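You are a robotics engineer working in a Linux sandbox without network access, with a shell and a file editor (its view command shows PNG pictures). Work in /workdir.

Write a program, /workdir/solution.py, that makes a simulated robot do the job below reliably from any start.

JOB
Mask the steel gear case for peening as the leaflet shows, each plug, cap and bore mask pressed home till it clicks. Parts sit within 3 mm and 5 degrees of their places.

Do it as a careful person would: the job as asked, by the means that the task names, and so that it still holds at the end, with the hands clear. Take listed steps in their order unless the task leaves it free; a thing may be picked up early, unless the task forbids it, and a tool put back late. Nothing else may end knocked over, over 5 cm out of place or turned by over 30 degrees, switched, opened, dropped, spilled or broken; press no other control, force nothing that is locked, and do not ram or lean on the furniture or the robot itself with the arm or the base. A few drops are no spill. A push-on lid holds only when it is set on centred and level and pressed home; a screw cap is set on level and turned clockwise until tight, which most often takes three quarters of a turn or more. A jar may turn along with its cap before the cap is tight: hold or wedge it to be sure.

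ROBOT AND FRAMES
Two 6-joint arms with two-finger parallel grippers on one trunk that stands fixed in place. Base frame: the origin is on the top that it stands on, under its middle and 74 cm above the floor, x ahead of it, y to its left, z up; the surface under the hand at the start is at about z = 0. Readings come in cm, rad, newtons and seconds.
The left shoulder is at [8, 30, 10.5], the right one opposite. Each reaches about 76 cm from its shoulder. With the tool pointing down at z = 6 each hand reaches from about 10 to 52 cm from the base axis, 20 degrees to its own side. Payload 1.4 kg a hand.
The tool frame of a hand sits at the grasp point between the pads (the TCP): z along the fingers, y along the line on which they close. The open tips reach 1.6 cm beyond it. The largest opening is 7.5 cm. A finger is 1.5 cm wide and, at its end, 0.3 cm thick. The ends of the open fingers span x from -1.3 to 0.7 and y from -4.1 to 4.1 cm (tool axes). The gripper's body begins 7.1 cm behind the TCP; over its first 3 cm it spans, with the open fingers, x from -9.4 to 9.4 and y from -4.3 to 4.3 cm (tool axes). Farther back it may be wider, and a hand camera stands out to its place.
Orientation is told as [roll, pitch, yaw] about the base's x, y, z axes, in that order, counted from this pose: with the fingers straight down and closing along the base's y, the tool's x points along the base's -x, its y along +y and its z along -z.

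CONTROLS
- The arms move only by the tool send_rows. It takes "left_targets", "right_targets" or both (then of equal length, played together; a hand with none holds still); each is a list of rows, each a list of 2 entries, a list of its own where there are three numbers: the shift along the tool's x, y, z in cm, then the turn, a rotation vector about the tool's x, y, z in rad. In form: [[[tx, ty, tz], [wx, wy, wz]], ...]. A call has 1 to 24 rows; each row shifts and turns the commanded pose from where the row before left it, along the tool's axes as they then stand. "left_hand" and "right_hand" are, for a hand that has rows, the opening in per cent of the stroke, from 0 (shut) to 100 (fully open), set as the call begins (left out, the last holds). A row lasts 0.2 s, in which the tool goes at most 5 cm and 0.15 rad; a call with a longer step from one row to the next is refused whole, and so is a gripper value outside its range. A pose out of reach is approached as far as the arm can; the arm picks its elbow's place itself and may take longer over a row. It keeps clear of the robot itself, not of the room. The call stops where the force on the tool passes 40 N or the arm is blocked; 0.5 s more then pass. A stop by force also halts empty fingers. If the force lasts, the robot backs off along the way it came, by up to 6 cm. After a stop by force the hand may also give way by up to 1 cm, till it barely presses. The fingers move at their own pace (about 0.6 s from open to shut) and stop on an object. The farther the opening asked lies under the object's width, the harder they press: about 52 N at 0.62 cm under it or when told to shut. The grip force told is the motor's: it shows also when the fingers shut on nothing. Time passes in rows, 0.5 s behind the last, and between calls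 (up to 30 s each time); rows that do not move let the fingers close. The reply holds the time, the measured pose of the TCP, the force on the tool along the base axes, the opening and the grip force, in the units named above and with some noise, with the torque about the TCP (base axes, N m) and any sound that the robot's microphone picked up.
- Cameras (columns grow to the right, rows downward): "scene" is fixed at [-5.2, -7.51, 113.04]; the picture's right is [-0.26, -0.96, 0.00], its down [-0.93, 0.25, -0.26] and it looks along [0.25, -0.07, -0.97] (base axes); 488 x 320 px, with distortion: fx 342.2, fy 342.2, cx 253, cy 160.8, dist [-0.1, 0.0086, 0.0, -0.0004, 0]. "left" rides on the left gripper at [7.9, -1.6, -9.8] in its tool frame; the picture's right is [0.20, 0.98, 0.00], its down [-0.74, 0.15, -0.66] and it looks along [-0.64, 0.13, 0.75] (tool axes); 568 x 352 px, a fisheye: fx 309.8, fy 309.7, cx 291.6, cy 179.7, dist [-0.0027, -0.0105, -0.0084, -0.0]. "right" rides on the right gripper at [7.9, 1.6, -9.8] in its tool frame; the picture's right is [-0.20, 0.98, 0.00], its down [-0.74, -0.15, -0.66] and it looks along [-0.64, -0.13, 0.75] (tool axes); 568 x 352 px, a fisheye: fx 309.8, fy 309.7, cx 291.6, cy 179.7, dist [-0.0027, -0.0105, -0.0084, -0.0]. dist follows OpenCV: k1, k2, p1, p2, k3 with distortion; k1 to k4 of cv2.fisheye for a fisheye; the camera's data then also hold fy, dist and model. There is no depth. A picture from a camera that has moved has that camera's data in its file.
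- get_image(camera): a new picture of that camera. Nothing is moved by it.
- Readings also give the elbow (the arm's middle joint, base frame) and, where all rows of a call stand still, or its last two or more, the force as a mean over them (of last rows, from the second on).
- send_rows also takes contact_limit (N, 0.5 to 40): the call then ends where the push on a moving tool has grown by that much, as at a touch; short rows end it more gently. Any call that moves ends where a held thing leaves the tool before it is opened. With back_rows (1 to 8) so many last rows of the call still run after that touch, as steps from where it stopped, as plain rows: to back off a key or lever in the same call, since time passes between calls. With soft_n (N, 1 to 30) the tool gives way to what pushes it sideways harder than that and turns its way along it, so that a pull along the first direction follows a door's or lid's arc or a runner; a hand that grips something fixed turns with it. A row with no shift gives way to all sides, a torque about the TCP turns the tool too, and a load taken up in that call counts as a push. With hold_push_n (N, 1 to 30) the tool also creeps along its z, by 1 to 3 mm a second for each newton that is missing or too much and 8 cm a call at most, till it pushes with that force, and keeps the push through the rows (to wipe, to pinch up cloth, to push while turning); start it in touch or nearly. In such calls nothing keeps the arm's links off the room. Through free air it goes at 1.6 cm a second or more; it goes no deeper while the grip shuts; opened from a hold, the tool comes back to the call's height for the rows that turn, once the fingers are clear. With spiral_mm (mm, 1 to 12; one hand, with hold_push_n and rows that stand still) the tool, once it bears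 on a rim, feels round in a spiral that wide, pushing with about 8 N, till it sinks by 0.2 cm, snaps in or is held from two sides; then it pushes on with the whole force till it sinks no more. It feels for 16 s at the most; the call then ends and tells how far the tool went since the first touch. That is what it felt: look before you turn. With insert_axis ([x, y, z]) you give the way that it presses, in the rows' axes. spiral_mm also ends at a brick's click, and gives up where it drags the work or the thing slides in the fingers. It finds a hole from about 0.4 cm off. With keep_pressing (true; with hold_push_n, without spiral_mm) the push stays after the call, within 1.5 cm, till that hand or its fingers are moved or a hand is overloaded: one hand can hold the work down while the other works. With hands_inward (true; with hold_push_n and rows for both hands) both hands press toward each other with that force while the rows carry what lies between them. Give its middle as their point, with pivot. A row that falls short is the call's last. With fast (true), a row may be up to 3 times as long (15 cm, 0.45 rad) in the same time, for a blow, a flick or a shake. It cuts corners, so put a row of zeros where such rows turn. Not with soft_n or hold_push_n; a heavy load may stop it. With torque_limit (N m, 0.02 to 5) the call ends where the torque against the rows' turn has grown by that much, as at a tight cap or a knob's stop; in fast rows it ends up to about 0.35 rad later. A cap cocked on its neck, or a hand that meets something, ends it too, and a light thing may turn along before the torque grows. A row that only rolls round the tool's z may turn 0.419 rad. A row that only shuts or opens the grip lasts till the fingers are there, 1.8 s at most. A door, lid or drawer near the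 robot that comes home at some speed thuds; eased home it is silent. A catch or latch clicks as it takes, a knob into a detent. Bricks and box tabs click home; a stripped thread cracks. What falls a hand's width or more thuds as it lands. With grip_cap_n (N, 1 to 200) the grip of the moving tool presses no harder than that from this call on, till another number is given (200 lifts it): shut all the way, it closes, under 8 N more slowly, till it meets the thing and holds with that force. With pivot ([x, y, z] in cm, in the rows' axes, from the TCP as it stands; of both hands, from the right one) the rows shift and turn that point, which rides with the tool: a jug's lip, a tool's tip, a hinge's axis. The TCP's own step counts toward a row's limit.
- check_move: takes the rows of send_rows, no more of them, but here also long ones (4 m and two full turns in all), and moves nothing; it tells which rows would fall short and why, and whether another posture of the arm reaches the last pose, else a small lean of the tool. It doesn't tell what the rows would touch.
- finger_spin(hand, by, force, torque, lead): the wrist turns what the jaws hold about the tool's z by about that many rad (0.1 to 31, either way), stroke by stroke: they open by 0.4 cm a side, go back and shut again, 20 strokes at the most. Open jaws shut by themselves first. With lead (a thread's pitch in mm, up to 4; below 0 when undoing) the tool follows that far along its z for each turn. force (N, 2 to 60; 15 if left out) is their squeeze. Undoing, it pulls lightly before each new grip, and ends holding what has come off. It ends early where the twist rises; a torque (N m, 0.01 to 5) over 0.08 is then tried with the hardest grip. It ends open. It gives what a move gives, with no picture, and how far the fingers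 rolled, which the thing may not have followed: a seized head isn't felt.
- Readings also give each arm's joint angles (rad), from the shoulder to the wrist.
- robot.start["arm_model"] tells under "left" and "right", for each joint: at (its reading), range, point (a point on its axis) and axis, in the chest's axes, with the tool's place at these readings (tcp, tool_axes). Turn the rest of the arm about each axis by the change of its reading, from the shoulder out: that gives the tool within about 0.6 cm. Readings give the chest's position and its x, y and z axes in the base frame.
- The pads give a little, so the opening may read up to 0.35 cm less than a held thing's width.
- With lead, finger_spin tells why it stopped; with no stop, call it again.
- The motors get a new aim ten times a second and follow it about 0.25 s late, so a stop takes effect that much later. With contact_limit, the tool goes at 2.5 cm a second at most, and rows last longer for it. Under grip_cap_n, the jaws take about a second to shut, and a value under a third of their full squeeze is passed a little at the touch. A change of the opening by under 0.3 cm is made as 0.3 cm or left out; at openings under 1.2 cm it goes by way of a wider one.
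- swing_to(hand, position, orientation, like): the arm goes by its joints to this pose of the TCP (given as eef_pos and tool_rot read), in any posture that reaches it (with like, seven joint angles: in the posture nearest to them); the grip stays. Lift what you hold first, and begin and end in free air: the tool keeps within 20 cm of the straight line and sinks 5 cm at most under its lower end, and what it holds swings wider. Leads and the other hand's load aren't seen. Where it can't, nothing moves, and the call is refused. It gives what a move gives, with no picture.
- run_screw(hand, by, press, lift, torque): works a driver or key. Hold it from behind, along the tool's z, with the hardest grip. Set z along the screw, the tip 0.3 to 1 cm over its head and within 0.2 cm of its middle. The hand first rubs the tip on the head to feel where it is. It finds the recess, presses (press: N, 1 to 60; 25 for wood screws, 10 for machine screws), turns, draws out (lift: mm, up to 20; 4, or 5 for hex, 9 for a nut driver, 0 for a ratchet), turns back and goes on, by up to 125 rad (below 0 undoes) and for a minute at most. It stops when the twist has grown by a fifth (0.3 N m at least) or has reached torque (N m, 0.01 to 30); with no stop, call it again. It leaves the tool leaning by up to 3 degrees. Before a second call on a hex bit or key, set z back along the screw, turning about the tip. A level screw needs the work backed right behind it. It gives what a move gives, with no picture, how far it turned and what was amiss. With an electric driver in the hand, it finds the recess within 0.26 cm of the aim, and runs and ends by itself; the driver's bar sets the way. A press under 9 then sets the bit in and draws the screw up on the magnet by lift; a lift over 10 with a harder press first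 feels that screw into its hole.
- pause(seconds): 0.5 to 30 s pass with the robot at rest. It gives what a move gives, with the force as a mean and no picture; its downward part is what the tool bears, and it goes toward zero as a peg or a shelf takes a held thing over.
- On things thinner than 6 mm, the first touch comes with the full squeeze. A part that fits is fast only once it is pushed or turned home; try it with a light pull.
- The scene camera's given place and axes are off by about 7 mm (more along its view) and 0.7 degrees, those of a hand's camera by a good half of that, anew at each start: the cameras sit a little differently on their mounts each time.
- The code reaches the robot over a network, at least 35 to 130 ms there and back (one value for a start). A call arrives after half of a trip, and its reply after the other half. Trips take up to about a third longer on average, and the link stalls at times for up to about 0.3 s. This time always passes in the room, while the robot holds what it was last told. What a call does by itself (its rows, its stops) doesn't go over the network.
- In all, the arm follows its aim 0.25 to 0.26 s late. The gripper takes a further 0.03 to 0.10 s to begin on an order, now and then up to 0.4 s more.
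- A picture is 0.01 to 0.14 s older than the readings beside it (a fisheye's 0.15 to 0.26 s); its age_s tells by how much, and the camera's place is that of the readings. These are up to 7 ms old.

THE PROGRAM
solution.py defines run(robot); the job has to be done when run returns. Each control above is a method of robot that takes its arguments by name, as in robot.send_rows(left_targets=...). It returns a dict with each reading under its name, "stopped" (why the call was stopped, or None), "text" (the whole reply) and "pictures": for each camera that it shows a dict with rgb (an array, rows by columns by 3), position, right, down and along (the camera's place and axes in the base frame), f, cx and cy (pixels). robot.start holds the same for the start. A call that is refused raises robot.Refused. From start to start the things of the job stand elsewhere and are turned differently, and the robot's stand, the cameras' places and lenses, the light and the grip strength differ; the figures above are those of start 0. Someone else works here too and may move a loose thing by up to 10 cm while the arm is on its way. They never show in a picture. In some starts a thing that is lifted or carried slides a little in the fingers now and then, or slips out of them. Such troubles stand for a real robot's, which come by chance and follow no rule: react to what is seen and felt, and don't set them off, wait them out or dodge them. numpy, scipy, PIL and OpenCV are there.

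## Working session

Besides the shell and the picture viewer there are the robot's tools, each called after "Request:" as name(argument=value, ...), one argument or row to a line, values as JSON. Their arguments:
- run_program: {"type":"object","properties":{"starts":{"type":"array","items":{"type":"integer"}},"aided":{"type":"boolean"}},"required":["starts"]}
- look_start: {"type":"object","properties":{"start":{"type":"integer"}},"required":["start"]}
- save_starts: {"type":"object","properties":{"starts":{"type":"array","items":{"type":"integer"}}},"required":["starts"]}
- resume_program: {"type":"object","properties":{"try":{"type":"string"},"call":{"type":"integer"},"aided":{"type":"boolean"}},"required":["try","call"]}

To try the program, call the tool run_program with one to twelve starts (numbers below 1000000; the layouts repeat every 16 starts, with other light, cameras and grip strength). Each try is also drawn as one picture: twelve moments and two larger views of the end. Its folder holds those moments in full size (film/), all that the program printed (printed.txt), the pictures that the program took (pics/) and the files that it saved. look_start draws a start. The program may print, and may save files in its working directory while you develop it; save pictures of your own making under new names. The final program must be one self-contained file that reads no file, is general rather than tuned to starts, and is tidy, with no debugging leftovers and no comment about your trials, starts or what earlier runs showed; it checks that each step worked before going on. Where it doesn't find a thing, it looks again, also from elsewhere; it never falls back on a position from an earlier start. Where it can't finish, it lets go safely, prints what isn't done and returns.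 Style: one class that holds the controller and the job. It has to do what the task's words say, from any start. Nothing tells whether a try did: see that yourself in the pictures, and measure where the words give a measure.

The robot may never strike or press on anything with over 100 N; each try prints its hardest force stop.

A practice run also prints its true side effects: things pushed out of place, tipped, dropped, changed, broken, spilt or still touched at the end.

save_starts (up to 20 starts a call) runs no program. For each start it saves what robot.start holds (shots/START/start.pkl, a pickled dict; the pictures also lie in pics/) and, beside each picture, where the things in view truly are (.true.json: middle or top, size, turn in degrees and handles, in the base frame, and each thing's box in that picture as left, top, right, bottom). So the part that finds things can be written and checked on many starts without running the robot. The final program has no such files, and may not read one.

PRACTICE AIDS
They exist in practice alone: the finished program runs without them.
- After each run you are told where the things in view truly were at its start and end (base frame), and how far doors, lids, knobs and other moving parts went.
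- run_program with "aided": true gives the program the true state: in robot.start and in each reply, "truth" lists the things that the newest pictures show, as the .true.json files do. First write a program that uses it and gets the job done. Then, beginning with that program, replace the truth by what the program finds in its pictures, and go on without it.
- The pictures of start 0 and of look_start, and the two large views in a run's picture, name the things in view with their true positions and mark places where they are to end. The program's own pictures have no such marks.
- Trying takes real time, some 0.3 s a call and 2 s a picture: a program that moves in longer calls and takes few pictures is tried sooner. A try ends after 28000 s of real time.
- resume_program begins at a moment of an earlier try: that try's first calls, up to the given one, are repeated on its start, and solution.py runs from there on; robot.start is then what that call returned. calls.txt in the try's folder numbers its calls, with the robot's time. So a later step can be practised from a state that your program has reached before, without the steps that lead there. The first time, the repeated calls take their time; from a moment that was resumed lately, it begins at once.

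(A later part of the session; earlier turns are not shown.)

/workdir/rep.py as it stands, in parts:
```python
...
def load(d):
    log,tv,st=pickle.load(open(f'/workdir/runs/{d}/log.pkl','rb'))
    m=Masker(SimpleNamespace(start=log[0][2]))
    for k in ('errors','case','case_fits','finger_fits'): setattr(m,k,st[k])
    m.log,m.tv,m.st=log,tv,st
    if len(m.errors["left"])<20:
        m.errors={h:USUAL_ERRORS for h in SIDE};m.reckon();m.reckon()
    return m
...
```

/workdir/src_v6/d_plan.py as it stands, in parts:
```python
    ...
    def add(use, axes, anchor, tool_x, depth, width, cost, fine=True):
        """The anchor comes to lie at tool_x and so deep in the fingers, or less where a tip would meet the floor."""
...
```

```bash
cd /workdir && sed -n 850,1175p src/e_job.py
```

```text
        raise RuntimeError(f"no free spot for a {NAMES[kind]}")

    def put_down(self, hand):
        """Sets the held part on the bench."""
        held = self.held[hand]
        part = PARTS[held.kind]
        gap = max(self.gap(hand) + 1.3, 0 if part.lying is None else 2 * part.radius + 1.2)
        tool = self.plan_rest(hand, gap)
        self.travel(hand, shifted(tool, UP * STANDOFF))
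        self.glide(hand, shifted(tool, UP * 0.8))
        self.glide(hand, shifted(tool, -UP * 0.15), contact_limit=8)
        self.release(hand, gap)
        place = tool @ held.grip
        self.parts.append(loose_part(held.kind, middle(place, held.kind), 1.0, place))
        self.withdraw(hand, backed(self.tool(hand), STANDOFF))

    def see_held(self, view, hand):
        """Finds in the hand's own picture how the part lies in its fingers: as it was taken, unless it has slid."""
        held = self.held[hand]
        kind, squash = held.kind, min(self.squash(hand), 1)
        best = firm = track_part(view, kind, view.tool @ held.taken, (0.25, 0.03, 0.02), 12, squash)
        to_beat = firm.share + 0.12 if firm else 0
        # The outline of a cap that is seen from behind tells little about its tilt.
        good_enough = 0.65 if PARTS[kind].is_cap and held.use == "fit" else 0.97
        for slide, tilt, doubt in SLIPS:
            place = view.tool @ pose(UP * (TIP + slide), turn([0, tilt, 0])) @ pose(-UP * TIP) @ held.taken
            if to_beat >= (good_enough if doubt > 0.1 else 0.97):
                break
            fit = track_part(view, kind, place, (0.5, 0.15, doubt), 5 if slide else 20, squash, view.tool[:3, 1])
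            if (fit and fit.share > to_beat and fit.hits > 15
                    and (not slide or np.linalg.norm(middle(fit.place, kind) - middle(place, kind)) < 0.27)):
                best, to_beat = fit, fit.share + 0.08
        if not best or best.share < 0.35:
            raise RuntimeError(f"the {NAMES[kind]} does not lie in the fingers as it should")
        held.grip = np.linalg.inv(view.tool) @ best.place
        if best is not firm:
            held.taken = held.grip

    def plan_pass(self, giver):
        """The giver's pose for a pass, and which of the two crossed poses the taker has."""
        held, taker = self.held[giver], OTHER[giver]
        if giver not in self.meetings:
            spots = np.array(list(product((17, 21, 25, 30, 35), (-12, -6, 0, 6, 12), (7, 10, 13, 16))), float)
            leans = turn(list(product(np.arange(-1.2, 1.21, 0.3), np.arange(-1.2, 1.21, 0.3), [0])))
            tools = pose(spots[:, None], (HEADINGS[::2, None] @ DOWN @ leans).reshape(-1, 3, 3))
            self.meetings[giver] = tools[(self.room(giver, tools) > 0.25) & (self.room(giver, tools @ RETREAT) > 0.05)]
        tools = self.meetings[giver]
        takers = taker_poses(tools @ held.grip, tools, held.kind, PARTS[held.kind].take)
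        room = np.minimum(np.minimum(self.room(taker, takers), self.room(taker, backed(takers, 9))),
                          self.room(giver, tools))
        wrists = carry(takers, [[-4.4, 0, -26]])[..., 0, :2], carry(tools, [[-4.4, 0, -20]])[..., 0, :2]
        post = np.minimum(*(np.linalg.norm(wrist, axis=-1) for wrist in wrists))
        score = (np.minimum(room, 0.45) - 0.015 * tools[:, 2, 3] - 0.15 * self.on_case(tools[:, :3, 3], 4)
                 - np.maximum(17 - post, 0) + 0.3 * self.chance(room.shape, held.tries - 1))
        heights = self.heights()
        for crossing, index in zip(*np.unravel_index(np.argsort(-score, axis=None)[:6000], score.shape)):
            giving, taking = tools[index], takers[crossing, index]
            poses = np.array([giving, giving @ RETREAT, taking, backed(taking, 9)])
            if room[crossing, index] > 0.1 and self.clearance(heights, poses, hand_points(3)).min() > 2.5:
                return giving, crossing
        raise RuntimeError("no place for the hands to meet")

    def pass_on(self, giver):
        """Passes a part that is held by its foot to the other hand, which takes it by the head."""
        taker, held = OTHER[giver], self.held[giver]
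        kind, part = held.kind, PARTS[held.kind]
        self.travel(giver, self.plan_pass(giver)[0])
        view = self.look(giver)
        self.see_held(view, giver)
        tool, crossing = self.plan_pass(giver)
        if np.linalg.norm(step_between(self.tool(giver), tool) / ([2.0] * 3 + [0.2] * 3)) > 1:
            crossing = int(np.argmax(self.room(taker, taker_poses(view.tool @ held.grip, view.tool, kind, part.take))))
        gap = 2 * part.head + 1.0
        for take in np.arange(part.take * (1 if held.tries == 1 else 0.8), 0.5, -0.1):
            fingers = carry(taker_poses(held.grip, np.eye(4), kind, take)[crossing], np.vstack(finger_points(gap)))
            if not (fingers[:, 0] < EDGE + 0.22)[fingers[:, 2] < TIP + 0.2].any():
                break
        else:
            raise RuntimeError(f"too little of the {NAMES[kind]} stands out of the fingers")
        place = self.tool(giver) @ held.grip
        goal = taker_poses(place, self.tool(giver), kind, take)[crossing]
        self.set_gap(taker, gap)
        self.travel(taker, backed(goal, 9), alone=False)
        self.glide(taker, backed(goal, 2.2), pace=2.5)
        view = self.look(taker)
        squash = min(self.squash(giver), 1)
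        fit = track_part(view, kind, self.tool(giver) @ held.grip, (0.5, 0.25, 0.02), 22, squash)
        if not fit or fit.share < 0.5:
            raise RuntimeError(f"the {taker} camera does not make out the {NAMES[kind]} in the other hand")
        if part.is_cap and cap_evidence(view, kind, fit.place, squash) < -1:
            held.grip, held.use = flipped(held.grip, kind), "move"
            raise RuntimeError(f"the {NAMES[kind]} is held the wrong way round")
        goal = taker_poses(fit.place, self.tool(giver), kind, take)[crossing]
        self.settle(taker, goal, UP * TIP, np.array([0.12, 0.15, 0.15]))
        self.shut(taker, kind, fit.place, "fit")
        self.release(giver)
        self.withdraw(giver, self.tool(giver) @ RETREAT)
        self.park(giver)

    # ------------------------------------------------------------ fitting a part

    def go_over_seat(self, hand):
        """Chooses a seat for the held part and takes it there, high enough to clear all that is on the case."""
        held = self.held[hand]
        seats, tools, room = self.seat_poses(hand, held.kind, held.grip)
        shown = self.shows(hand, shifted(tools, UP * 2), carry(self.case, case_edges()[0][::12]))[0].mean(1)
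        others = self.seat_poses(OTHER[hand], held.kind, held.grip)[2].reshape(-1, len(HEADINGS)).max(1)
        score = (2 * np.minimum(room, 0.25) + np.minimum(shown, 0.5) - 0.3 * (others > 0.15).repeat(len(HEADINGS))
                 + 2 * self.chance(len(tools), held.tries - 1)
                 - 5 * (room < 0.03) - 5 * (self.clearance(self.heights(), tools, hand_points(3)[-50:]) < 0.5))
        best = score.argmax()
        self.travel(hand, shifted(tools[best], UP * (6.5 - carry(tools[best], [held.grip[:3, 3]])[0, 2])))
        return seats[best]

    def see_mouth(self, hand, seat, learn=False):
        """Finds the case and the held part in one picture; returns the part's pose as it first meets its seat."""
        view = self.look(hand)
        fit = self.see_case(view)
        if not fit:
            self.back_off()
            moved = self.find_case()[1]
            if moved is not None:
                self.move_case(moved @ self.case)
            raise RuntimeError("the case is not where it was")
        if np.linalg.norm((view.pose @ fit.seen - self.case)[:2, 3]) > 1.2:
            self.move_case(view.pose @ fit.seen)
        if learn:
            self.learn(view, fit)
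        self.see_held(view, hand)
        mouth = shifted(seat_place(view.pose @ fit.seen, seat), UP * way_in(SEATS[seat][0]))
        return pose(mouth[:3, 3], axes_from(mouth[:3, 2], (view.tool @ self.held[hand].grip)[:3, 0]))

    def foot(self, hand):
        """Where the held part's foot is, and how it moves with each joint."""
        tools = self.tool_at(hand, self.joints(hand) + 1e-3 * np.vstack([np.zeros(6), np.eye(6)]))
        feet = (tools @ self.held[hand].grip)[:, :3, 3]
        return feet[0], (feet[1:] - feet[0]).T / 1e-3

    def off_aim(self, hand, point):
        """The turns of the wrist after which the shoulder alone lowers the foot onto a point, and their way in cm."""
        foot, rates = self.foot(hand)
        turns = np.r_[0, 0, 0, np.linalg.solve(rates[:, [1, 3, 4]], point - foot)[1:], 0]
        return turns, np.linalg.norm(rates @ turns)

    def trim(self, hand, point):
        """Aims the foot by the wrist alone, as the other joints stick and have play."""
        wrist = PITCH + SWAY
        for _ in range(4):
            turns, way = self.off_aim(hand, point)
            if way < 0.04:
                return
            rise = np.minimum(np.arange(1, len(WOBBLE) + 1) / 3, 1)
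            self.jog(hand, wrist * (np.outer(rise, turns - self.slack[hand]) + np.outer(WOBBLE, JOINT_FRICTION)))
            self.slack[hand] = self.slack[hand] * (1 - wrist)

    def lower(self, hand, by):
        """Lowers or lifts the foot by the shoulder alone, which keeps it on one arc."""
        lead = SHOULDER * (np.sign(by) * JOINT_FRICTION - self.slack[hand])
        change = lead - SHOULDER * by / self.foot(hand)[1][2, 1]
        if not self.jog(hand, np.linspace(0, change, 4 + int(5 * abs(by)))[1:]):
            self.slack[hand] = self.slack[hand] + lead

    def line_up(self, hand, seat, mouth, aside):
        """Brings the held part upright and just over its seat, till a picture shows it there; returns the mouth."""
        for attempt in range(5):
            held, tool = self.held[hand], self.tool(hand)
            across = unit(tool[:3, 1] * [1, 1, 0])
            goal = shifted(mouth, aside[0] * np.cross(UP, across) + aside[1] * across)
            left, way = step_between(goal, tool @ held.grip), self.off_aim(hand, goal[:3, 3])[1]
            if abs(left[2] - HOVER) > 0.5 or np.linalg.norm(left[3:]) > 0.07 or way > 0.5:
                joints = self.joints_to(hand, goal @ np.linalg.inv(held.grip))
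                above = self.tool_at(hand, joints + SHOULDER * HOVER / self.foot(hand)[1][2, 1])
                if np.linalg.norm(left[:2]) > 1:
                    self.glide(hand, shifted(above, UP * max(left[2] - HOVER, 0)))
                self.glide(hand, above, pace=0.5)
            elif attempt and way < 0.055:
                break
            self.trim(hand, goal[:3, 3])
            mouth = self.see_mouth(hand, seat)
        return mouth

    def depth(self, hand, mouth):
        return mouth[2, 3] - self.foot(hand)[0][2]

    def dip(self, hand, mouth):
        """Lowers the part with a light push, and rocks it if it stays on the rim; True if it seems to be in."""
        self.lower(hand, DIP - self.depth(hand, mouth))
        if self.depth(hand, mouth) < 0.2 + 0.45 * way_in(self.held[hand].kind):
            self.jog(hand, ROCKING)
        return self.depth(hand, mouth) > 0.5

    def press(self, hand):
        """Grips hard and pushes straight down, harder and harder, till the part clicks."""
        self.squeeze(hand, FULL_GRIP)
        if self.squash(hand) < 0.75:
            return  # A cap that gives so much is not on its pin.
        down = -UP @ self.tool(hand)[:3, :3]
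        pushes = [dict(hold_push_n=force, insert_axis=down.tolist(), **{hand + "_targets": [STILL] * rows})
                  for force, rows in ((20, 5), (30, 5), (30, 10))]
        pushes += [{hand + "_targets": [[(0.25 * down).tolist(), STILL[1]]] * 2}] * 4
        for push in pushes:
            if self.clicked or self.call("send_rows", **push)["stopped"]:
                break

    def loosen(self, hand):
        """Lets a plug that is partly in find its own line in the hole."""
        self.ease(hand)
        self.set_gap(hand, self.gap(hand) + 0.6)
        self.squeeze(hand, LIGHT_GRIP)

    def feel_grip(self, hand, seat):
        """With the foot on the rim of its seat, the rim's height tells how far from the camera the part is held."""
        held, view = self.held[hand], self.look(hand)
        fit = self.see_case(view)
        if fit:
            self.see_held(view, hand)
            rim = seat_place(view.pose @ fit.seen, seat)[2, 3] + way_in(held.kind) - 0.05
            place = view.tool @ held.grip
            place = slid(view, place, place[:3, 3], np.clip(rim - place[2, 3], -0.5, 0.5))
            held.grip = held.taken = np.linalg.inv(view.tool) @ place

    def seated(self, hand, seat):
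        """Whether a part shows on this seat, from where the hand is or else from another side."""
        kind, place = SEATS[seat][0], seat_place(self.case, seat)
        for again in (False, True):
            tool = self.aim_at(hand, middle(place, kind), 19, 0) if again else None
            if tool is not None:
                self.travel(hand, tool)
            fit = track_part(self.look(hand), kind, place, (0.4, 0.15, 0.03), 10)
            if fit and fit.share > 0.45:
                return True
        return False

    def fit(self, hand):
        """Takes the held part to an open seat and presses it home."""
        kind, seat = self.held[hand].kind, self.go_over_seat(hand)
        mouth, self.clicked, presses = self.see_mouth(hand, seat, learn=True), False, 0
        for aside in SEARCH:
            mouth = self.line_up(hand, seat, mouth, aside)
            entered = self.dip(hand, mouth)
            if entered and not self.clicked:
                if presses % 2 and not PARTS[kind].is_cap:
                    self.loosen(hand)
                self.press(hand)
                presses += 1
            if not self.clicked and (not entered or self.squash(hand) < 0.75):
                self.feel_grip(hand, seat)
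            self.ease(hand)
            if not self.clicked:
                self.lower(hand, -HOVER - self.depth(hand, mouth))
            if self.clicked:
                break
            self.squeeze(hand, LIGHT_GRIP)
        else:
            raise RuntimeError(f"the {NAMES[kind]} does not go into its seat")
        self.filled.add(seat)
        self.release(hand)
        self.withdraw(hand, shifted(self.tool(hand), UP * STANDOFF))
        if not self.seated(hand, seat):
            self.unseat(seat)
            raise RuntimeError(f"the {NAMES[kind]} did not stay in its seat")

    # ------------------------------------------------------------ the job

    def missing(self):
        return [kind for kind in ORDER for _ in self.open_seats(kind)]

    def advance(self):
        """Takes the next step: fits, passes on or puts down the part that a hand holds, or else picks one up."""
        for hand, held in self.held.items():
            if held:
                held.tries += 1
                steps = {"fit": self.fit, "pass": self.pass_on, "move": self.put_down}
                return steps[held.use if held.tries <= 2 else "move"](hand)
        return self.fetch(self.missing()[0])

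    def back_off(self):
        """Takes a hand that is close to the other one or to the work a little way off, an empty one first."""
        for hand in sorted(SIDE, key=lambda hand: self.held[hand] is not None):
            tool = self.tool(hand)
            if self.apart(hand, tool) < 5:
                self.withdraw(hand, backed(tool, STANDOFF))
            elif self.clearance(self.heights(), tool, self.load_points(hand)) < 2:
                self.withdraw(hand, shifted(backed(tool, 1), UP * 2.5))

    def attempt(self, step, *arguments, then_back_off=True):
        """Runs a step; if it does not work, says why, backs off and returns False."""
        try:
            step(*arguments)
            return True
        except (RuntimeError, self.robot.Refused) as trouble:
            if str(trouble) != self.last_trouble:
                print(f"Trouble: {trouble}.")
            self.last_trouble = str(trouble)
        if then_back_off:
            self.attempt(self.back_off, then_back_off=False)
        return False

    def prepare(self):
        """Learns where the case and the parts are, and how far the arms are from their readings."""
        views = self.calibrate()
        if self.find_case()[1] is not None:
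            raise RuntimeError("the case has moved")
        self.sweep(views)

    def run(self):
        ready = any(self.attempt(self.prepare) for _ in range(3))
        most = 0
        while ready and self.missing() and self.stuck < 40:
            self.attempt(self.advance)
            self.stuck = 0 if len(self.filled) > most else self.stuck + 1
            most = max(most, len(self.filled))
        for hand, _ in product(SIDE, range(2)):
            if self.held[hand]:
                self.attempt(self.put_down, hand)
            self.attempt(self.park, hand)
        missing = ", ".join(NAMES[kind] for kind in self.missing())
        print(f"Not fitted: {missing}." if missing else "The case is masked.")


def run(robot):
    Masker(robot).run()
```

```bash
cd /workdir && ls; ls shots | head -30; python3 - <<'P'
import json,glob
for s in sorted(glob.glob('shots/*/pics/*scene*.true.json'))[:17]:
    t=json.load(open(s))
    if isinstance(t,dict): t=t.get('things',t)
    names=[(x.get('name'),x) for x in t]
    o=[]
    for n,x in names:
        if not any(k in n for k in('plug','cap','mask')):
            o.append((n,[round(v,0) for v in x.get('middle',x.get('top'))],x.get('size'),x.get('turn')))
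    print(s.split('/')[1],o)
P
```

```text
aik.py
an2.py
ba.py
ba2.py
ba3.py
ba4.py
base_exp.py
build.sh
cal1.py
cal2.py
cam.py
casefit.py
cm.py
cm2.py
cmdlog.py
col.py
core.py
dat.py
dev_tail.py
dims.py
dips.py
e1.py
e2.py
e3.py
e4.py
e5.py
e6.py
e7.py
e8.py
ed.py
exp_tail.py
findcase.py
fing.py
fing2.py
hard.py
hard2.py
hard3.py
kin.py
mk.sh
mock.py
mont.py
pics
plt.py
pr.py
pr2.py
prof.py
q.py
rep.py
runs
sag.py
seq.py
shots
solution.py
src
src_v1
src_v2
src_v3
src_v4
src_v5
src_v6
st.py
start0
sz.py
t1.py
t2.py
t3.py
t4.py
t40.py
t41.py
t42.py
t43.py
t44.py
t45.py
t46.py
t47.py
t48.py
t49.py
t5.py
t50.py
t51.py
t52.py
t53.py
t54.py
t55.py
t6.py
t7.py
t8.py
t_cm.py
t_gap.py
t_map.py
t_map2.py
t_map3.py
tmp
tv.py
w1.py
w2.py
x1.py
x2.py
x3.py
x4.py
x5.py
z1.py
z2.py
z3.py
0
1
10
11
12
13
14
15
16
18
19
2
22
26
27
29
3
31
4
5
6
7
8
9
0 []
1 []
10 []
11 []Traceback (most recent call last):
  File "<stdin>", line 9, in <module>
TypeError: 'NoneType' object is not iterable
```

```bash
cd /workdir && cat src/d_plan.py; cat dev_tail.py
```

```text
# ---------------------------------------------------------------- ways to hold a part

# A part's head is held at this angle to the fingers: the push then runs through the wrist, and the foot shows.
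SLANT = 0.22
# By so much one finger may stand lower than the other.
CANTS = (0, -0.1, 0.1, -0.2, 0.2, -0.3, 0.3, -0.42, 0.42, -0.55, 0.55)
CELL = 0.25
GRID = np.stack(np.meshgrid(np.arange(-8, 74, CELL), np.arange(-92, 70, CELL), [0.0], indexing="ij"), -1)[:, :, 0]
HALF_TURN = pose(axes=turn(UP * np.pi))
HEADINGS = turn(np.radians(np.arange(0, 360, 10))[:, None] * UP)


def cells(points):
    index = np.round((points[..., :2] - GRID[0, 0, :2]) / CELL).astype(int)
    return np.clip(index[..., 0], 0, GRID.shape[0] - 1), np.clip(index[..., 1], 0, GRID.shape[1] - 1)


def raise_disc(heights, centre, radius, top):
    (first_x, last_x), (first_y, last_y) = cells(np.array([centre - radius, centre + radius]))
    window = np.s_[first_x:last_x + 1, first_y:last_y + 1]
    within = np.linalg.norm(GRID[window][..., :2] - centre[:2], axis=-1) <= radius
    heights[window] = np.maximum(heights[window], top * within)


def backed(tools, by):
    return tools @ pose(-UP * by)


def reach(hand, points):
    """How far points lie from a hand's shoulder, seen from above."""
    return np.hypot(points[..., 0] - 6, points[..., 1] - 30 * SIDE[hand])


def from_body(tools):
    """How far a hand at these poses stays from the axes of the shoulders and of the post between them."""
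    points = carry(tools, hand_points(3)[-50:])
    return np.min([reach(hand, points) for hand in SIDE] + [2 + np.linalg.norm(points[..., :2], axis=-1)], 0).min(-1)


def loose_part(kind, spot, worth, place=None):
    """A part on the bench.

    worth: how surely it is there. heading: the summed evidence of where its head points.
    fails: how often taking it has failed. planned: the tool's pose that was planned, by that count.
    """
    return SimpleNamespace(kind=kind, spot=spot, worth=worth, place=place, fails=0, planned={},
                           heading=np.zeros(3) if place is None else 2 * place[:3, 2])


def head_hold(kind, take):
    """A part's pose in the tool's frame when its head is held and its foot points ahead."""
    return pose([MIDDLE, 0, TIP], turn([0, SLANT, 0])) @ pose(UP * (PARTS[kind].length - take), DOWN)


def way_in(kind):
    """How far a part goes into or onto its seat."""
    return BOSSES[kind][2] - BOSS_TOP if PARTS[kind].is_cap else 1.0


def centred(grip, kind):
    """A part's pose in the tool's frame once the pads have squared it between them, if they hold it by its sides."""
    if abs(grip[1, 2]) > 0.5:
        return grip
    axes = axes_from(grip[:3, 2] * [1, 0, 1], np.cross([0, 1, 0], grip[:3, 2]))
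    return pose(middle(grip, kind) * [1, 0, 1] - axes[:, 2] * PARTS[kind].length / 2, axes)


def rests(grip, kind):
    """Poses, on the bench at the origin, in which to set down a held part: the most useful ones first."""
    place, part = pose(axes=DOWN) @ grip, PARTS[kind]
    stands = part.lying is None or (part.is_cap and place[2, 2] > 0.85)
    for tilt in [0] if stands else [part.lying, 0.7, np.pi - 0.85, 0, np.pi]:
        rest = tilted(place, kind, tilt)
        yield shifted(rest, -middle(rest, kind) * [1, 1, 0] - UP * underside(rest, kind))


def grips(kind, place):
    """Ways to take a part that rests in this pose, each with the tool's poses, the opening, its use and its costs.

    The use is "fit" where the part can go straight to its seat, "pass" where the other hand can take
    its head, and "move" where it can only be put down elsewhere.
    """
    part, axis, found = PARTS[kind], place[:3, 2], []
    floor = underside(place, kind) + 0.12

    def add(use, axes, anchor, tool_x, depth, width, cost, fine=True):
        """The anchor comes to lie at tool_x and so deep in the fingers, or less where a tip would meet the floor."""
        for spare in (0.9, 0.45):
            tools = pose(anchor - axes @ [tool_x, 0, TIP - depth], axes)
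            tips = list(product((FINGER[-1, 1], EDGE), np.array([-1, 1]) * ((width + spare) / 2 + 0.27), [TIP]))
            back = np.maximum(floor - carry(tools, tips)[..., 2].min(-1), 0) / -axes[:, 2, 2]
            shallow = np.maximum(back + 0.28 - depth, 0)
            keep = fine & (shallow <= (0.4 if use == "move" else 0))
            if keep.any():
                found.append(SimpleNamespace(tools=backed(tools, back[:, None])[keep], gap=width + spare, use=use,
                                             cost=(cost + 0.15 * (spare < 0.9) + 1.5 * shallow)[keep]))

    if abs(axis[2]) > 0.9:
        top = along(place, part.length * (axis[2] > 0))
        width = 2 * part.head + 0.4 if axis[2] > 0 else 2 * part.radius
        down = -UP if abs(axis[2]) > 0.985 else -axis * np.sign(axis[2])
        for extra, cant in product((0, -0.15, 0.15, -0.3, 0.35, -0.55, -0.8), (0, -0.25, 0.25, -0.48, 0.48)):
            use = "fit" if axis[2] > 0 and abs(extra) < 0.32 and not cant else "move"
            axes = axes_from(down, HEADINGS[:, 0]) @ turn([cant, 0, 0]) @ turn([0, -SLANT - extra, 0])
            add(use, axes, top + 0.6 * down, 0.0, part.take - 0.6 + 0.4 * part.is_cap, width + abs(cant),
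                abs(extra) + abs(cant))
        return found
    level = unit(axis * [1, 1, 0])
    leans, cants = np.array(list(product(np.arange(-0.75, 0.76, 0.125), CANTS))).T
    leaning = turn(cants[:, None] * [1, 0, 0]) @ turn(leans[:, None] * [0, 1, 0])
    cost, width = 0.2 * np.abs(leans) + 0.6 * np.abs(cants), 2 * part.radius
    for sign in (1, -1):
        axes = axes_from(-UP, sign * level) @ leaning
        ahead = sign * np.arcsin(axes[:, :, 2] @ axis)
        if part.is_cap:
            clear, over = (ahead > -0.12) & (ahead < 0.8), 0 * ahead
            add("move", axes, middle(place, kind), 0.0, 0.75, width, cost)
        else:
            # A plug is taken by its flange, or with the fingers' straight edges clear of it however they lean.
            clear, over = (ahead > -0.2) & (ahead < 0.45), np.maximum(0.6 * ahead, -0.85 * part.radius * ahead)
            add("move", axes, along(place, 1.1), -0.1, 0.75, width, cost + 0.2)
        if sign > 0:
            add("pass", axes, along(place, part.give - over[:, None]), EDGE, 0.75 if part.is_cap else 0.6, width,
                cost + over, clear & (np.abs(cants) < 0.35))
        elif not part.is_cap:
            add("move", axes, along(place, 1.65 + over[:, None]), EDGE, 0.6, width, cost + 0.5 * over, over < 0.3)
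        for angle in np.radians([20, 35, 70, 90, 110, 145, 160]):
            across = part.length * np.sin(angle) + 2 * part.head * abs(np.cos(angle)) + 0.3
            add("move", axes_from(-UP, sign * turn(UP * angle) @ level) @ leaning, middle(place, kind),
                0.0, 0.75, across, cost + 0.3 + 0.3 * abs(np.sin(2 * angle)))
    return found


def taker_poses(place, giver, kind, take):
    """The two poses in which a hand holds a part's head with its fingers across those of the giver."""
    across = giver[..., :3, 1]
    crossed = np.stack([axes_from(place[..., :3, 2], sign * across) for sign in (1, -1)])
    return pose(place[..., :3, 3], crossed) @ np.linalg.inv(head_hold(kind, take))


def blocked_by_hand(view, tool, gap):
    """The pixels of a hand camera's picture that its own gripper fills."""
    mask = np.zeros(view.rgb.shape[:2], np.uint8)
    for finger in finger_points(gap):
        for piece in (finger[:, 2] > -1.3, finger[:, 2] < -1.1):
            fill_hull(mask, project(view, carry(tool, finger[piece])))
    fill_hull(mask, project(view, carry(tool, list(product((-9.4, 1.5), (-5.5, 0, 5.5), (-5.2, -7.1))))))
    return mask




# ======== development tail
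import pickle as _pk, time as _tm, traceback as _tb
np.set_printoptions(precision=2, suppress=True, linewidth=170)
_LOG = []
_NOTES = open("notes.txt", "w")
def note(*a): print(*a, file=_NOTES, flush=True)
class Recorder:
    def __init__(s, robot): s.r = robot; s.start = robot.start; s.Refused = robot.Refused; _LOG.append(("start", {}, robot.start)); s.n = 0
    def __getattr__(s, name):
        def f(**k):
            s.n += 1
            try: r = getattr(s.r, name)(**k)
            except s.Refused as e: _LOG.append((name, k, str(e))); note("   refused", name, e); raise
            _LOG.append((name, k, r))
            if name == "check_move": return r
            extra = [l for l in r["text"].split("\n") if l and not l.startswith(("left_", "right_", "left joints", "right joints", "chest", "clock", "stops so far"))] if name != "get_image" else []
            if r.get("stopped") or extra: note("   reply", s.n, name, r.get("stopped"), extra)
            return r
        return f
_track = track_part
_VIEWS = []
def track_part(view, kind, place, spread, span, squash=1.0, hinge=None):
    f = _track(view, kind, place, spread, span, squash, hinge)
    if span or spread[1] == 0.1:
        note("   track", view.n, kind, spread[1], None if not f else f"share {f.share:.2f} hits {f.hits} sq {squash:.2f} moved {(middle(f.place,kind)-middle(place,kind))} turn {np.degrees(np.arccos(min(1,f.place[:3,2]@place[:3,2]))):.0f} mid {middle(f.place,kind)} tilt {np.degrees(np.arccos(f.place[2,2])):.0f}")
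        _VIEWS.append((view.n, kind, view.pose, place, f and f.place, f and f.share, view.hands, spread, span, squash))
    return f
_evidence = cap_evidence
def cap_evidence(view, kind, place, squash=1.0):
    e = _evidence(view, kind, place, squash); note("   evidence %.1f" % e, "axis", place[:3, 2]); return e
class Dev(Masker):
    def look(s, camera):
        v = super().look(camera); v.n = s.robot.n; return v
    def see_case(s, view, case=None):
        f = super().see_case(view, case)
        note("   case", view.n, view.camera, None if not f else f"share {f.share:.2f} hits {f.hits} off {step_between(s.case, view.pose @ f.seen) * [1,1,1,57,57,57]}")
        return f
    def plan_pick(s, part, near=None):
        n = s.robot.n; p = super().plan_pick(part, near)
        if p is None: return note("   plan NONE asks", s.robot.n - n)
        g = np.linalg.inv(p.tool) @ part.place; note("   plan", p.hand, p.use, round(p.gap, 2), "z", p.tool[:3, 2], "asks", s.robot.n - n, "foot", g[:3, 3], "axis", g[:3, 2]); return p
    def settle(s, hand, goal, point, within, tries=3):
        n = s.robot.n; super().settle(hand, goal, point, within, tries)
        note("   settle", s.robot.n - n, (carry(s.tool(hand), [point]) - carry(goal, [point]))[0] @ goal[:3, :3])
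    def shut(s, hand, kind, place, use):
        try: super().shut(hand, kind, place, use)
        finally: note("   shut", hand, s.gap(hand), s.now[hand + "_gripper_force"], s.held[hand] and s.held[hand].grip[:3, 3])
    def see_held(s, view, hand):
        super().see_held(view, hand); g = s.held[hand].grip; note("   held foot", g[:3, 3], "axis", g[:3, 2])
    def see_mouth(s, hand, seat, learn=False):
        m = super().see_mouth(hand, seat, learn); T = s.tool(hand); y = unit(T[:3, 1] * [1, 1, 0]); A = np.array([np.cross(UP, y), y, UP]); s.A = A
        note("   mouth", s.robot.n, "foot-mouth", A @ (s.foot(hand)[0] - m[:3, 3]), "way %.3f" % s.off_aim(hand, m[:3, 3])[1], "tilt", np.degrees(A @ ((T @ s.held[hand].grip)[:3, 2] - m[:3, 2]))[:2]); s.mouth = m; return m
    def trim(s, hand, point):
        n = s.robot.n; w = s.off_aim(hand, point)[1]; super().trim(hand, point); note("   trim", s.robot.n - n, "%.3f -> %.3f" % (w, s.off_aim(hand, point)[1]))
    def lower(s, hand, by):
        super().lower(hand, by); note("   lower %.2f" % by, "foot-mouth", s.A @ (s.foot(hand)[0] - s.mouth[:3, 3]), "F", s.now[hand + "_ft_force"])
    def dip(s, hand, mouth):
        r = super().dip(hand, mouth); note("   dipped", r, s.A @ (s.foot(hand)[0] - mouth[:3, 3]), "F", s.now[hand + "_ft_force"], s.gap(hand)); return r
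    def feel_grip(s, hand, seat):
        g = s.held[hand].grip; super().feel_grip(hand, seat); note("   felt", s.held[hand].grip[:3, 3] - g[:3, 3])
    def seated(s, hand, seat):
        r = super().seated(hand, seat); note("   seated", r, seat, len(s.filled)); return r
    def press(s, hand):
        n = s.robot.n; super().press(hand)
        note("   pressed", s.clicked, "calls", s.robot.n - n, s.held[hand] and s.A @ (s.foot(hand)[0] - s.mouth[:3, 3]), "F", s.now.get(hand + "_mean force"), s.now[hand + "_ft_force"], s.gap(hand))
    def sweep(s, views=()):
        super().sweep(views)
        for h in SIDE: note("errors", h, np.degrees(s.errors[h][:10]), s.errors[h][10:13], np.degrees(s.errors[h][13:16]), s.errors[h][16:18], np.degrees(s.errors[h][18:]))
        note("case", s.case[:3, 3], [(p.kind, p.spot[:2].round(0).tolist(), round(float(p.worth), 2)) for p in sorted(s.parts, key=lambda p: p.kind)])
        cv2.imwrite("map.png", np.clip(s.heights()[::-1, ::-1, 0] * 20, 0, 255).astype(np.uint8))
def _wrap(name):
    base = getattr(Dev, name)
    def f(s, *a, **k):
        if name != "advance": note(f"[{s.robot.n} t={s.now['clock']:.0f} real={_tm.time()-_T0:.0f}]", name, *[(x.kind, x.spot) if hasattr(x, "spot") else x for x in a if isinstance(x, (str, int, np.integer)) or hasattr(x, "spot")])
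        try: return base(s, *a, **k)
        except RuntimeError as e:
            if name in ("advance", "prepare"): note("!!", e)
            raise
    setattr(Dev, name, f)
for _n in ("prepare", "sweep", "advance", "fetch", "examine", "pick", "put_down", "pass_on", "fit", "back_off", "loosen", "shove"): _wrap(_n)
_T0 = _tm.time()
#EXTRA
def run(robot):
    m = Dev(Recorder(robot))
    try: m.run()
    except KeyboardInterrupt: pass
    except Exception: note(_tb.format_exc()); print(_tb.format_exc()[-1200:])
    finally:
        note("end", m.now["clock"], _tm.time() - _T0)
        _pk.dump((_LOG, _VIEWS, {k: v for k, v in m.__dict__.items() if k not in ("robot", "meetings", "now")}), open("log.pkl", "wb"))
```

```bash
cd /workdir && python3 - <<'P'
import json,glob
seen=set()
for s in sorted(glob.glob('shots/*/pics/*.true.json')):
    t=json.load(open(s))
    if isinstance(t,dict): t=t.get('things',t)
    for x in t:
        n=x.get('name','')
        if not any(k in n for k in('plug','cap','mask')):
            k=(s.split('/')[1],n)
            if k in seen: continue
            seen.add(k)
            print(k[0],{a:b for a,b in x.items() if a!='box'})
P
```

```text
12 {'name': 'steel gear case', 'centre': [32.5, -21.0, 2.5], 'size': [27.2, 16.8, 5.0], 'yaw': -90.0, 'tilt': 0, 'foot_top_z': [0.0, 5.0]}
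6 {'name': 'leaflet', 'centre': [56.1, -33.9, 13.3], 'size': [42.0, 19.3, 26.5], 'yaw': -81.0, 'tilt': 0, 'foot_top_z': [0.0, 26.5]}
6 {'name': 'steel gear case', 'centre': [27.5, -26.0, 2.5], 'size': [27.2, 16.8, 5.0], 'yaw': -90.0, 'tilt': 0, 'foot_top_z': [0.0, 5.0]}
```

```bash
cd /workdir && ls runs/019_start47 runs/019_start47/film | head -40; grep -n "^!!\|reply.*force\|examine\|sweep" runs/019_start47/notes.txt | sed -n 1,80p | cut -c1-170 | tail -30
```

```text
runs/019_start47:
calls.txt
film
film.png
log.pkl
map.png
notes.txt
pics
printed.txt
solution.py

runs/019_start47/film:
00_0s.png
01_44s.png
02_110s.png
03_175s.png
04_274s.png
05_524s.png
06_649s.png
07_892s.png
08_1098s.png
09_1355s.png
10_1779s.png
11_1890s.png
15:[43 t=47 real=76] sweep
20:[71 t=74 real=121] examine ('green', array([26.08, 24.47,  1.2 ]))
60:[137 t=155 real=215] examine ('orange', array([ 22.19, -66.52,   1.2 ]))
92:[179 t=215 real=292] examine ('red', array([ 45.78, -21.96,   0.8 ]))
141:[258 t=310 real=433] examine ('red', array([ 48.29, -37.86,   0.8 ]))
191:[337 t=407 real=562] examine ('red', array([ 12.6 , -15.99,   0.8 ]))
250:[433 t=541 real=738] examine ('red', array([ 30.94, -55.87,   0.8 ]))
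299:[515 t=644 real=884] examine ('red', array([ 19.94, -56.58,   0.8 ]))
375:[613 t=790 real=1088] examine ('red', array([43.96, -4.28,  0.8 ]))
419:[685 t=878 real=1213] examine ('yellow', array([ 19.37, -14.17,   1.1 ]))
478:[777 t=1002 real=1414] examine ('yellow', array([ 16.33, -34.13,   1.1 ]))
526:[857 t=1098 real=1543] examine ('yellow', array([44.31,  7.73,  1.1 ]))
581:[949 t=1227 real=1702] examine ('yellow', array([7.89, 4.6 , 1.1 ]))
623:[1003 t=1297 real=1799] examine ('blue', array([ 22.55, -42.74,   0.68]))
683:[1080 t=1422 real=2002] examine ('blue', array([ 24.7 , -56.91,   0.68]))
748:[1171 t=1550 real=2214] examine ('blue', array([19.17,  5.72,  0.68]))
749:!! no blue cap where one seemed to be
752:[1181 t=1558 real=2226] examine ('blue', array([45.48,  1.57,  0.68]))
813:[1271 t=1678 real=2421] examine ('blue', array([60.53, 24.75,  0.68]))
814:   reply 1276 swing_to stopped (left hand): the force on the tool passed its limit at 40 N (the readings are from after the stop); the commanded pose is now the measu
815:!! the left arm did not get through: stopped (left hand): the force on the tool passed its limit at 40 N (the readings are from after the stop); the commanded pose is
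818:[1276 t=1683 real=2427] examine ('blue', array([60.53, 24.75,  0.68]))
823:!! no blue cap where one seemed to be
826:[1284 t=1690 real=2436] examine ('blue', array([22.68, 11.81,  0.68]))
893:[1341 t=1779 real=2588] examine ('white', array([ 43.39, -56.04,   1.6 ]))
934:[1381 t=1837 real=2684] examine ('white', array([24.48,  8.6 ,  1.6 ]))
```

```bash
cd /workdir && sed -n 15,19p runs/019_start47/notes.txt | cut -c1-1200; sed -n 745,826p runs/019_start47/notes.txt | grep -v "track\|trim\|mouth\|held\|case\|lower\|dip" | cut -c1-200; ls runs/019_start47/pics | head -30
```

```text
[43 t=47 real=76] sweep
errors left [ 0.82  0.05 -0.32  0.58 -0.37  2.9   0.41  0.25  1.2   1.64] [-0.18 -0.05 -0.89] [-0.31  0.13  0.16] [-0.05  0.  ] [ 0.11 -0.79]
errors right [ 1.62  0.17 -0.   -1.95 -2.02  2.34  0.36  0.17  1.09  1.77] [-0.08  0.16 -0.56] [-0.56 -0.38 -0.07] [ 0.04 -0.01] [ 0.25 -0.94]
case [ 32.93 -20.53   0.  ] [('blue', [19.0, 6.0], 0.97), ('blue', [25.0, -57.0], 0.99), ('blue', [23.0, -43.0], 1.0), ('blue', [45.0, 2.0], 0.96), ('blue', [61.0, 25.0], 0.32), ('green', [26.0, 24.0], 0.97), ('orange', [22.0, -67.0], 0.93), ('red', [44.0, -4.0], 0.98), ('red', [46.0, -22.0], 1.0), ('red', [48.0, -38.0], 0.99), ('red', [31.0, -56.0], 0.98), ('red', [20.0, -57.0], 0.98), ('red', [13.0, -16.0], 0.99), ('white', [24.0, 9.0], 0.91), ('white', [43.0, -56.0], 0.97), ('white', [9.0, -25.0], 0.12), ('white', [9.0, 47.0], 0.46), ('white', [1.0, 51.0], 0.28), ('yellow', [44.0, 8.0], 0.97), ('yellow', [8.0, 5.0], 0.91), ('yellow', [19.0, -14.0], 1.0), ('yellow', [16.0, -34.0], 1.0)]
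[71 t=74 real=121] fetch green
   seated True 2 14
[1171 t=1550 real=2214] fetch blue
[1171 t=1550 real=2214] examine ('blue', array([19.17,  5.72,  0.68]))
!! no blue cap where one seemed to be
[1181 t=1558 real=2226] back_off
[1181 t=1558 real=2226] fetch blue
[1181 t=1558 real=2226] examine ('blue', array([45.48,  1.57,  0.68]))
   evidence -2.2 axis [ 0.88 -0.48  0.08]
[1185 t=1561 real=2231] pick ('blue', array([45.51,  1.52,  0.77]))
   plan right move 2.26 z [ 0.22 -0.12 -0.97] asks 4 foot [ 1.26 -0.    1.35] axis [-0.97  0.   -0.25]
   evidence 2.0 axis [-0.87  0.49 -0.02]
   plan right move 2.26 z [ 0.22 -0.12 -0.97] asks 2 foot [1.26 0.   1.34] axis [-0.97 -0.   -0.24]
   shut right 0.98 10.5 [1.05 0.   1.48]
[1200 t=1576 real=2250] put_down right
[1207 t=1583 real=2263] fetch blue
[1207 t=1583 real=2263] pick ('blue', array([18.  , -4.  ,  0.68]))
   plan left pass 2.26 z [ 0.  0. -1.] asks 6 foot [-0.27  0.    0.94] axis [ 1. -0. -0.]
   evidence 3.5 axis [0.5  0.86 0.02]
   plan left pass 2.26 z [ 0.  0. -1.] asks 2 foot [-0.27  0.    0.94] axis [ 1.  0. -0.]
   settle 1 [-0.03  0.15 -0.09]
   shut left 0.98 9.3 [-0.2  0.   1. ]
[1224 t=1598 real=2285] pass_on left
   evidence 1.8 axis [-0.49 -0.69  0.53]
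   settle 2 [ 0.03 -0.04 -0.03]
   shut right 1.25 7.5 [ 0.49 -0.    2.95]
[1241 t=1618 real=2322] fit right
   reply 1266 send_rows None ['heard: snap']
   pressed True calls 2 [ 0.04 -0.02 -2.06] F [0.26, -0.2, 12.61] [-1.5, -0.1, 16.4] 1.18
   seated True 3 15
[1271 t=1678 real=2421] fetch blue
[1271 t=1678 real=2421] examine ('blue', array([60.53, 24.75,  0.68]))
   reply 1276 swing_to stopped (left hand): the force on the tool passed its limit at 40 N (the readings are from after the stop); the commanded pose is now the measured one ['stopped (left hand): the
!! the left arm did not get through: stopped (left hand): the force on the tool passed its limit at 40 N (the readings are from after the stop); the commanded pose is now the measured one
[1276 t=1683 real=2427] back_off
[1276 t=1683 real=2427] fetch blue
[1276 t=1683 real=2427] examine ('blue', array([60.53, 24.75,  0.68]))
!! no blue cap where one seemed to be
[1280 t=1685 real=2431] back_off
[1280 t=1685 real=2431] fetch blue
[1284 t=1690 real=2436] examine ('blue', array([22.68, 11.81,  0.68]))
000_left.json
000_left.png
000_right.json
000_right.png
000_scene.json
000_scene.png
004_scene.json
004_scene.png
007_right.json
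007_right.png
011_right.json
011_right.png
014_right.json
014_right.png
020_right.json
020_right.png
025_right.json
025_right.png
031_left.json
031_left.png
035_left.json
035_left.png
038_left.json
038_left.png
042_left.json
042_left.png
045_left.json
045_left.png
050_scene.json
050_scene.png
```

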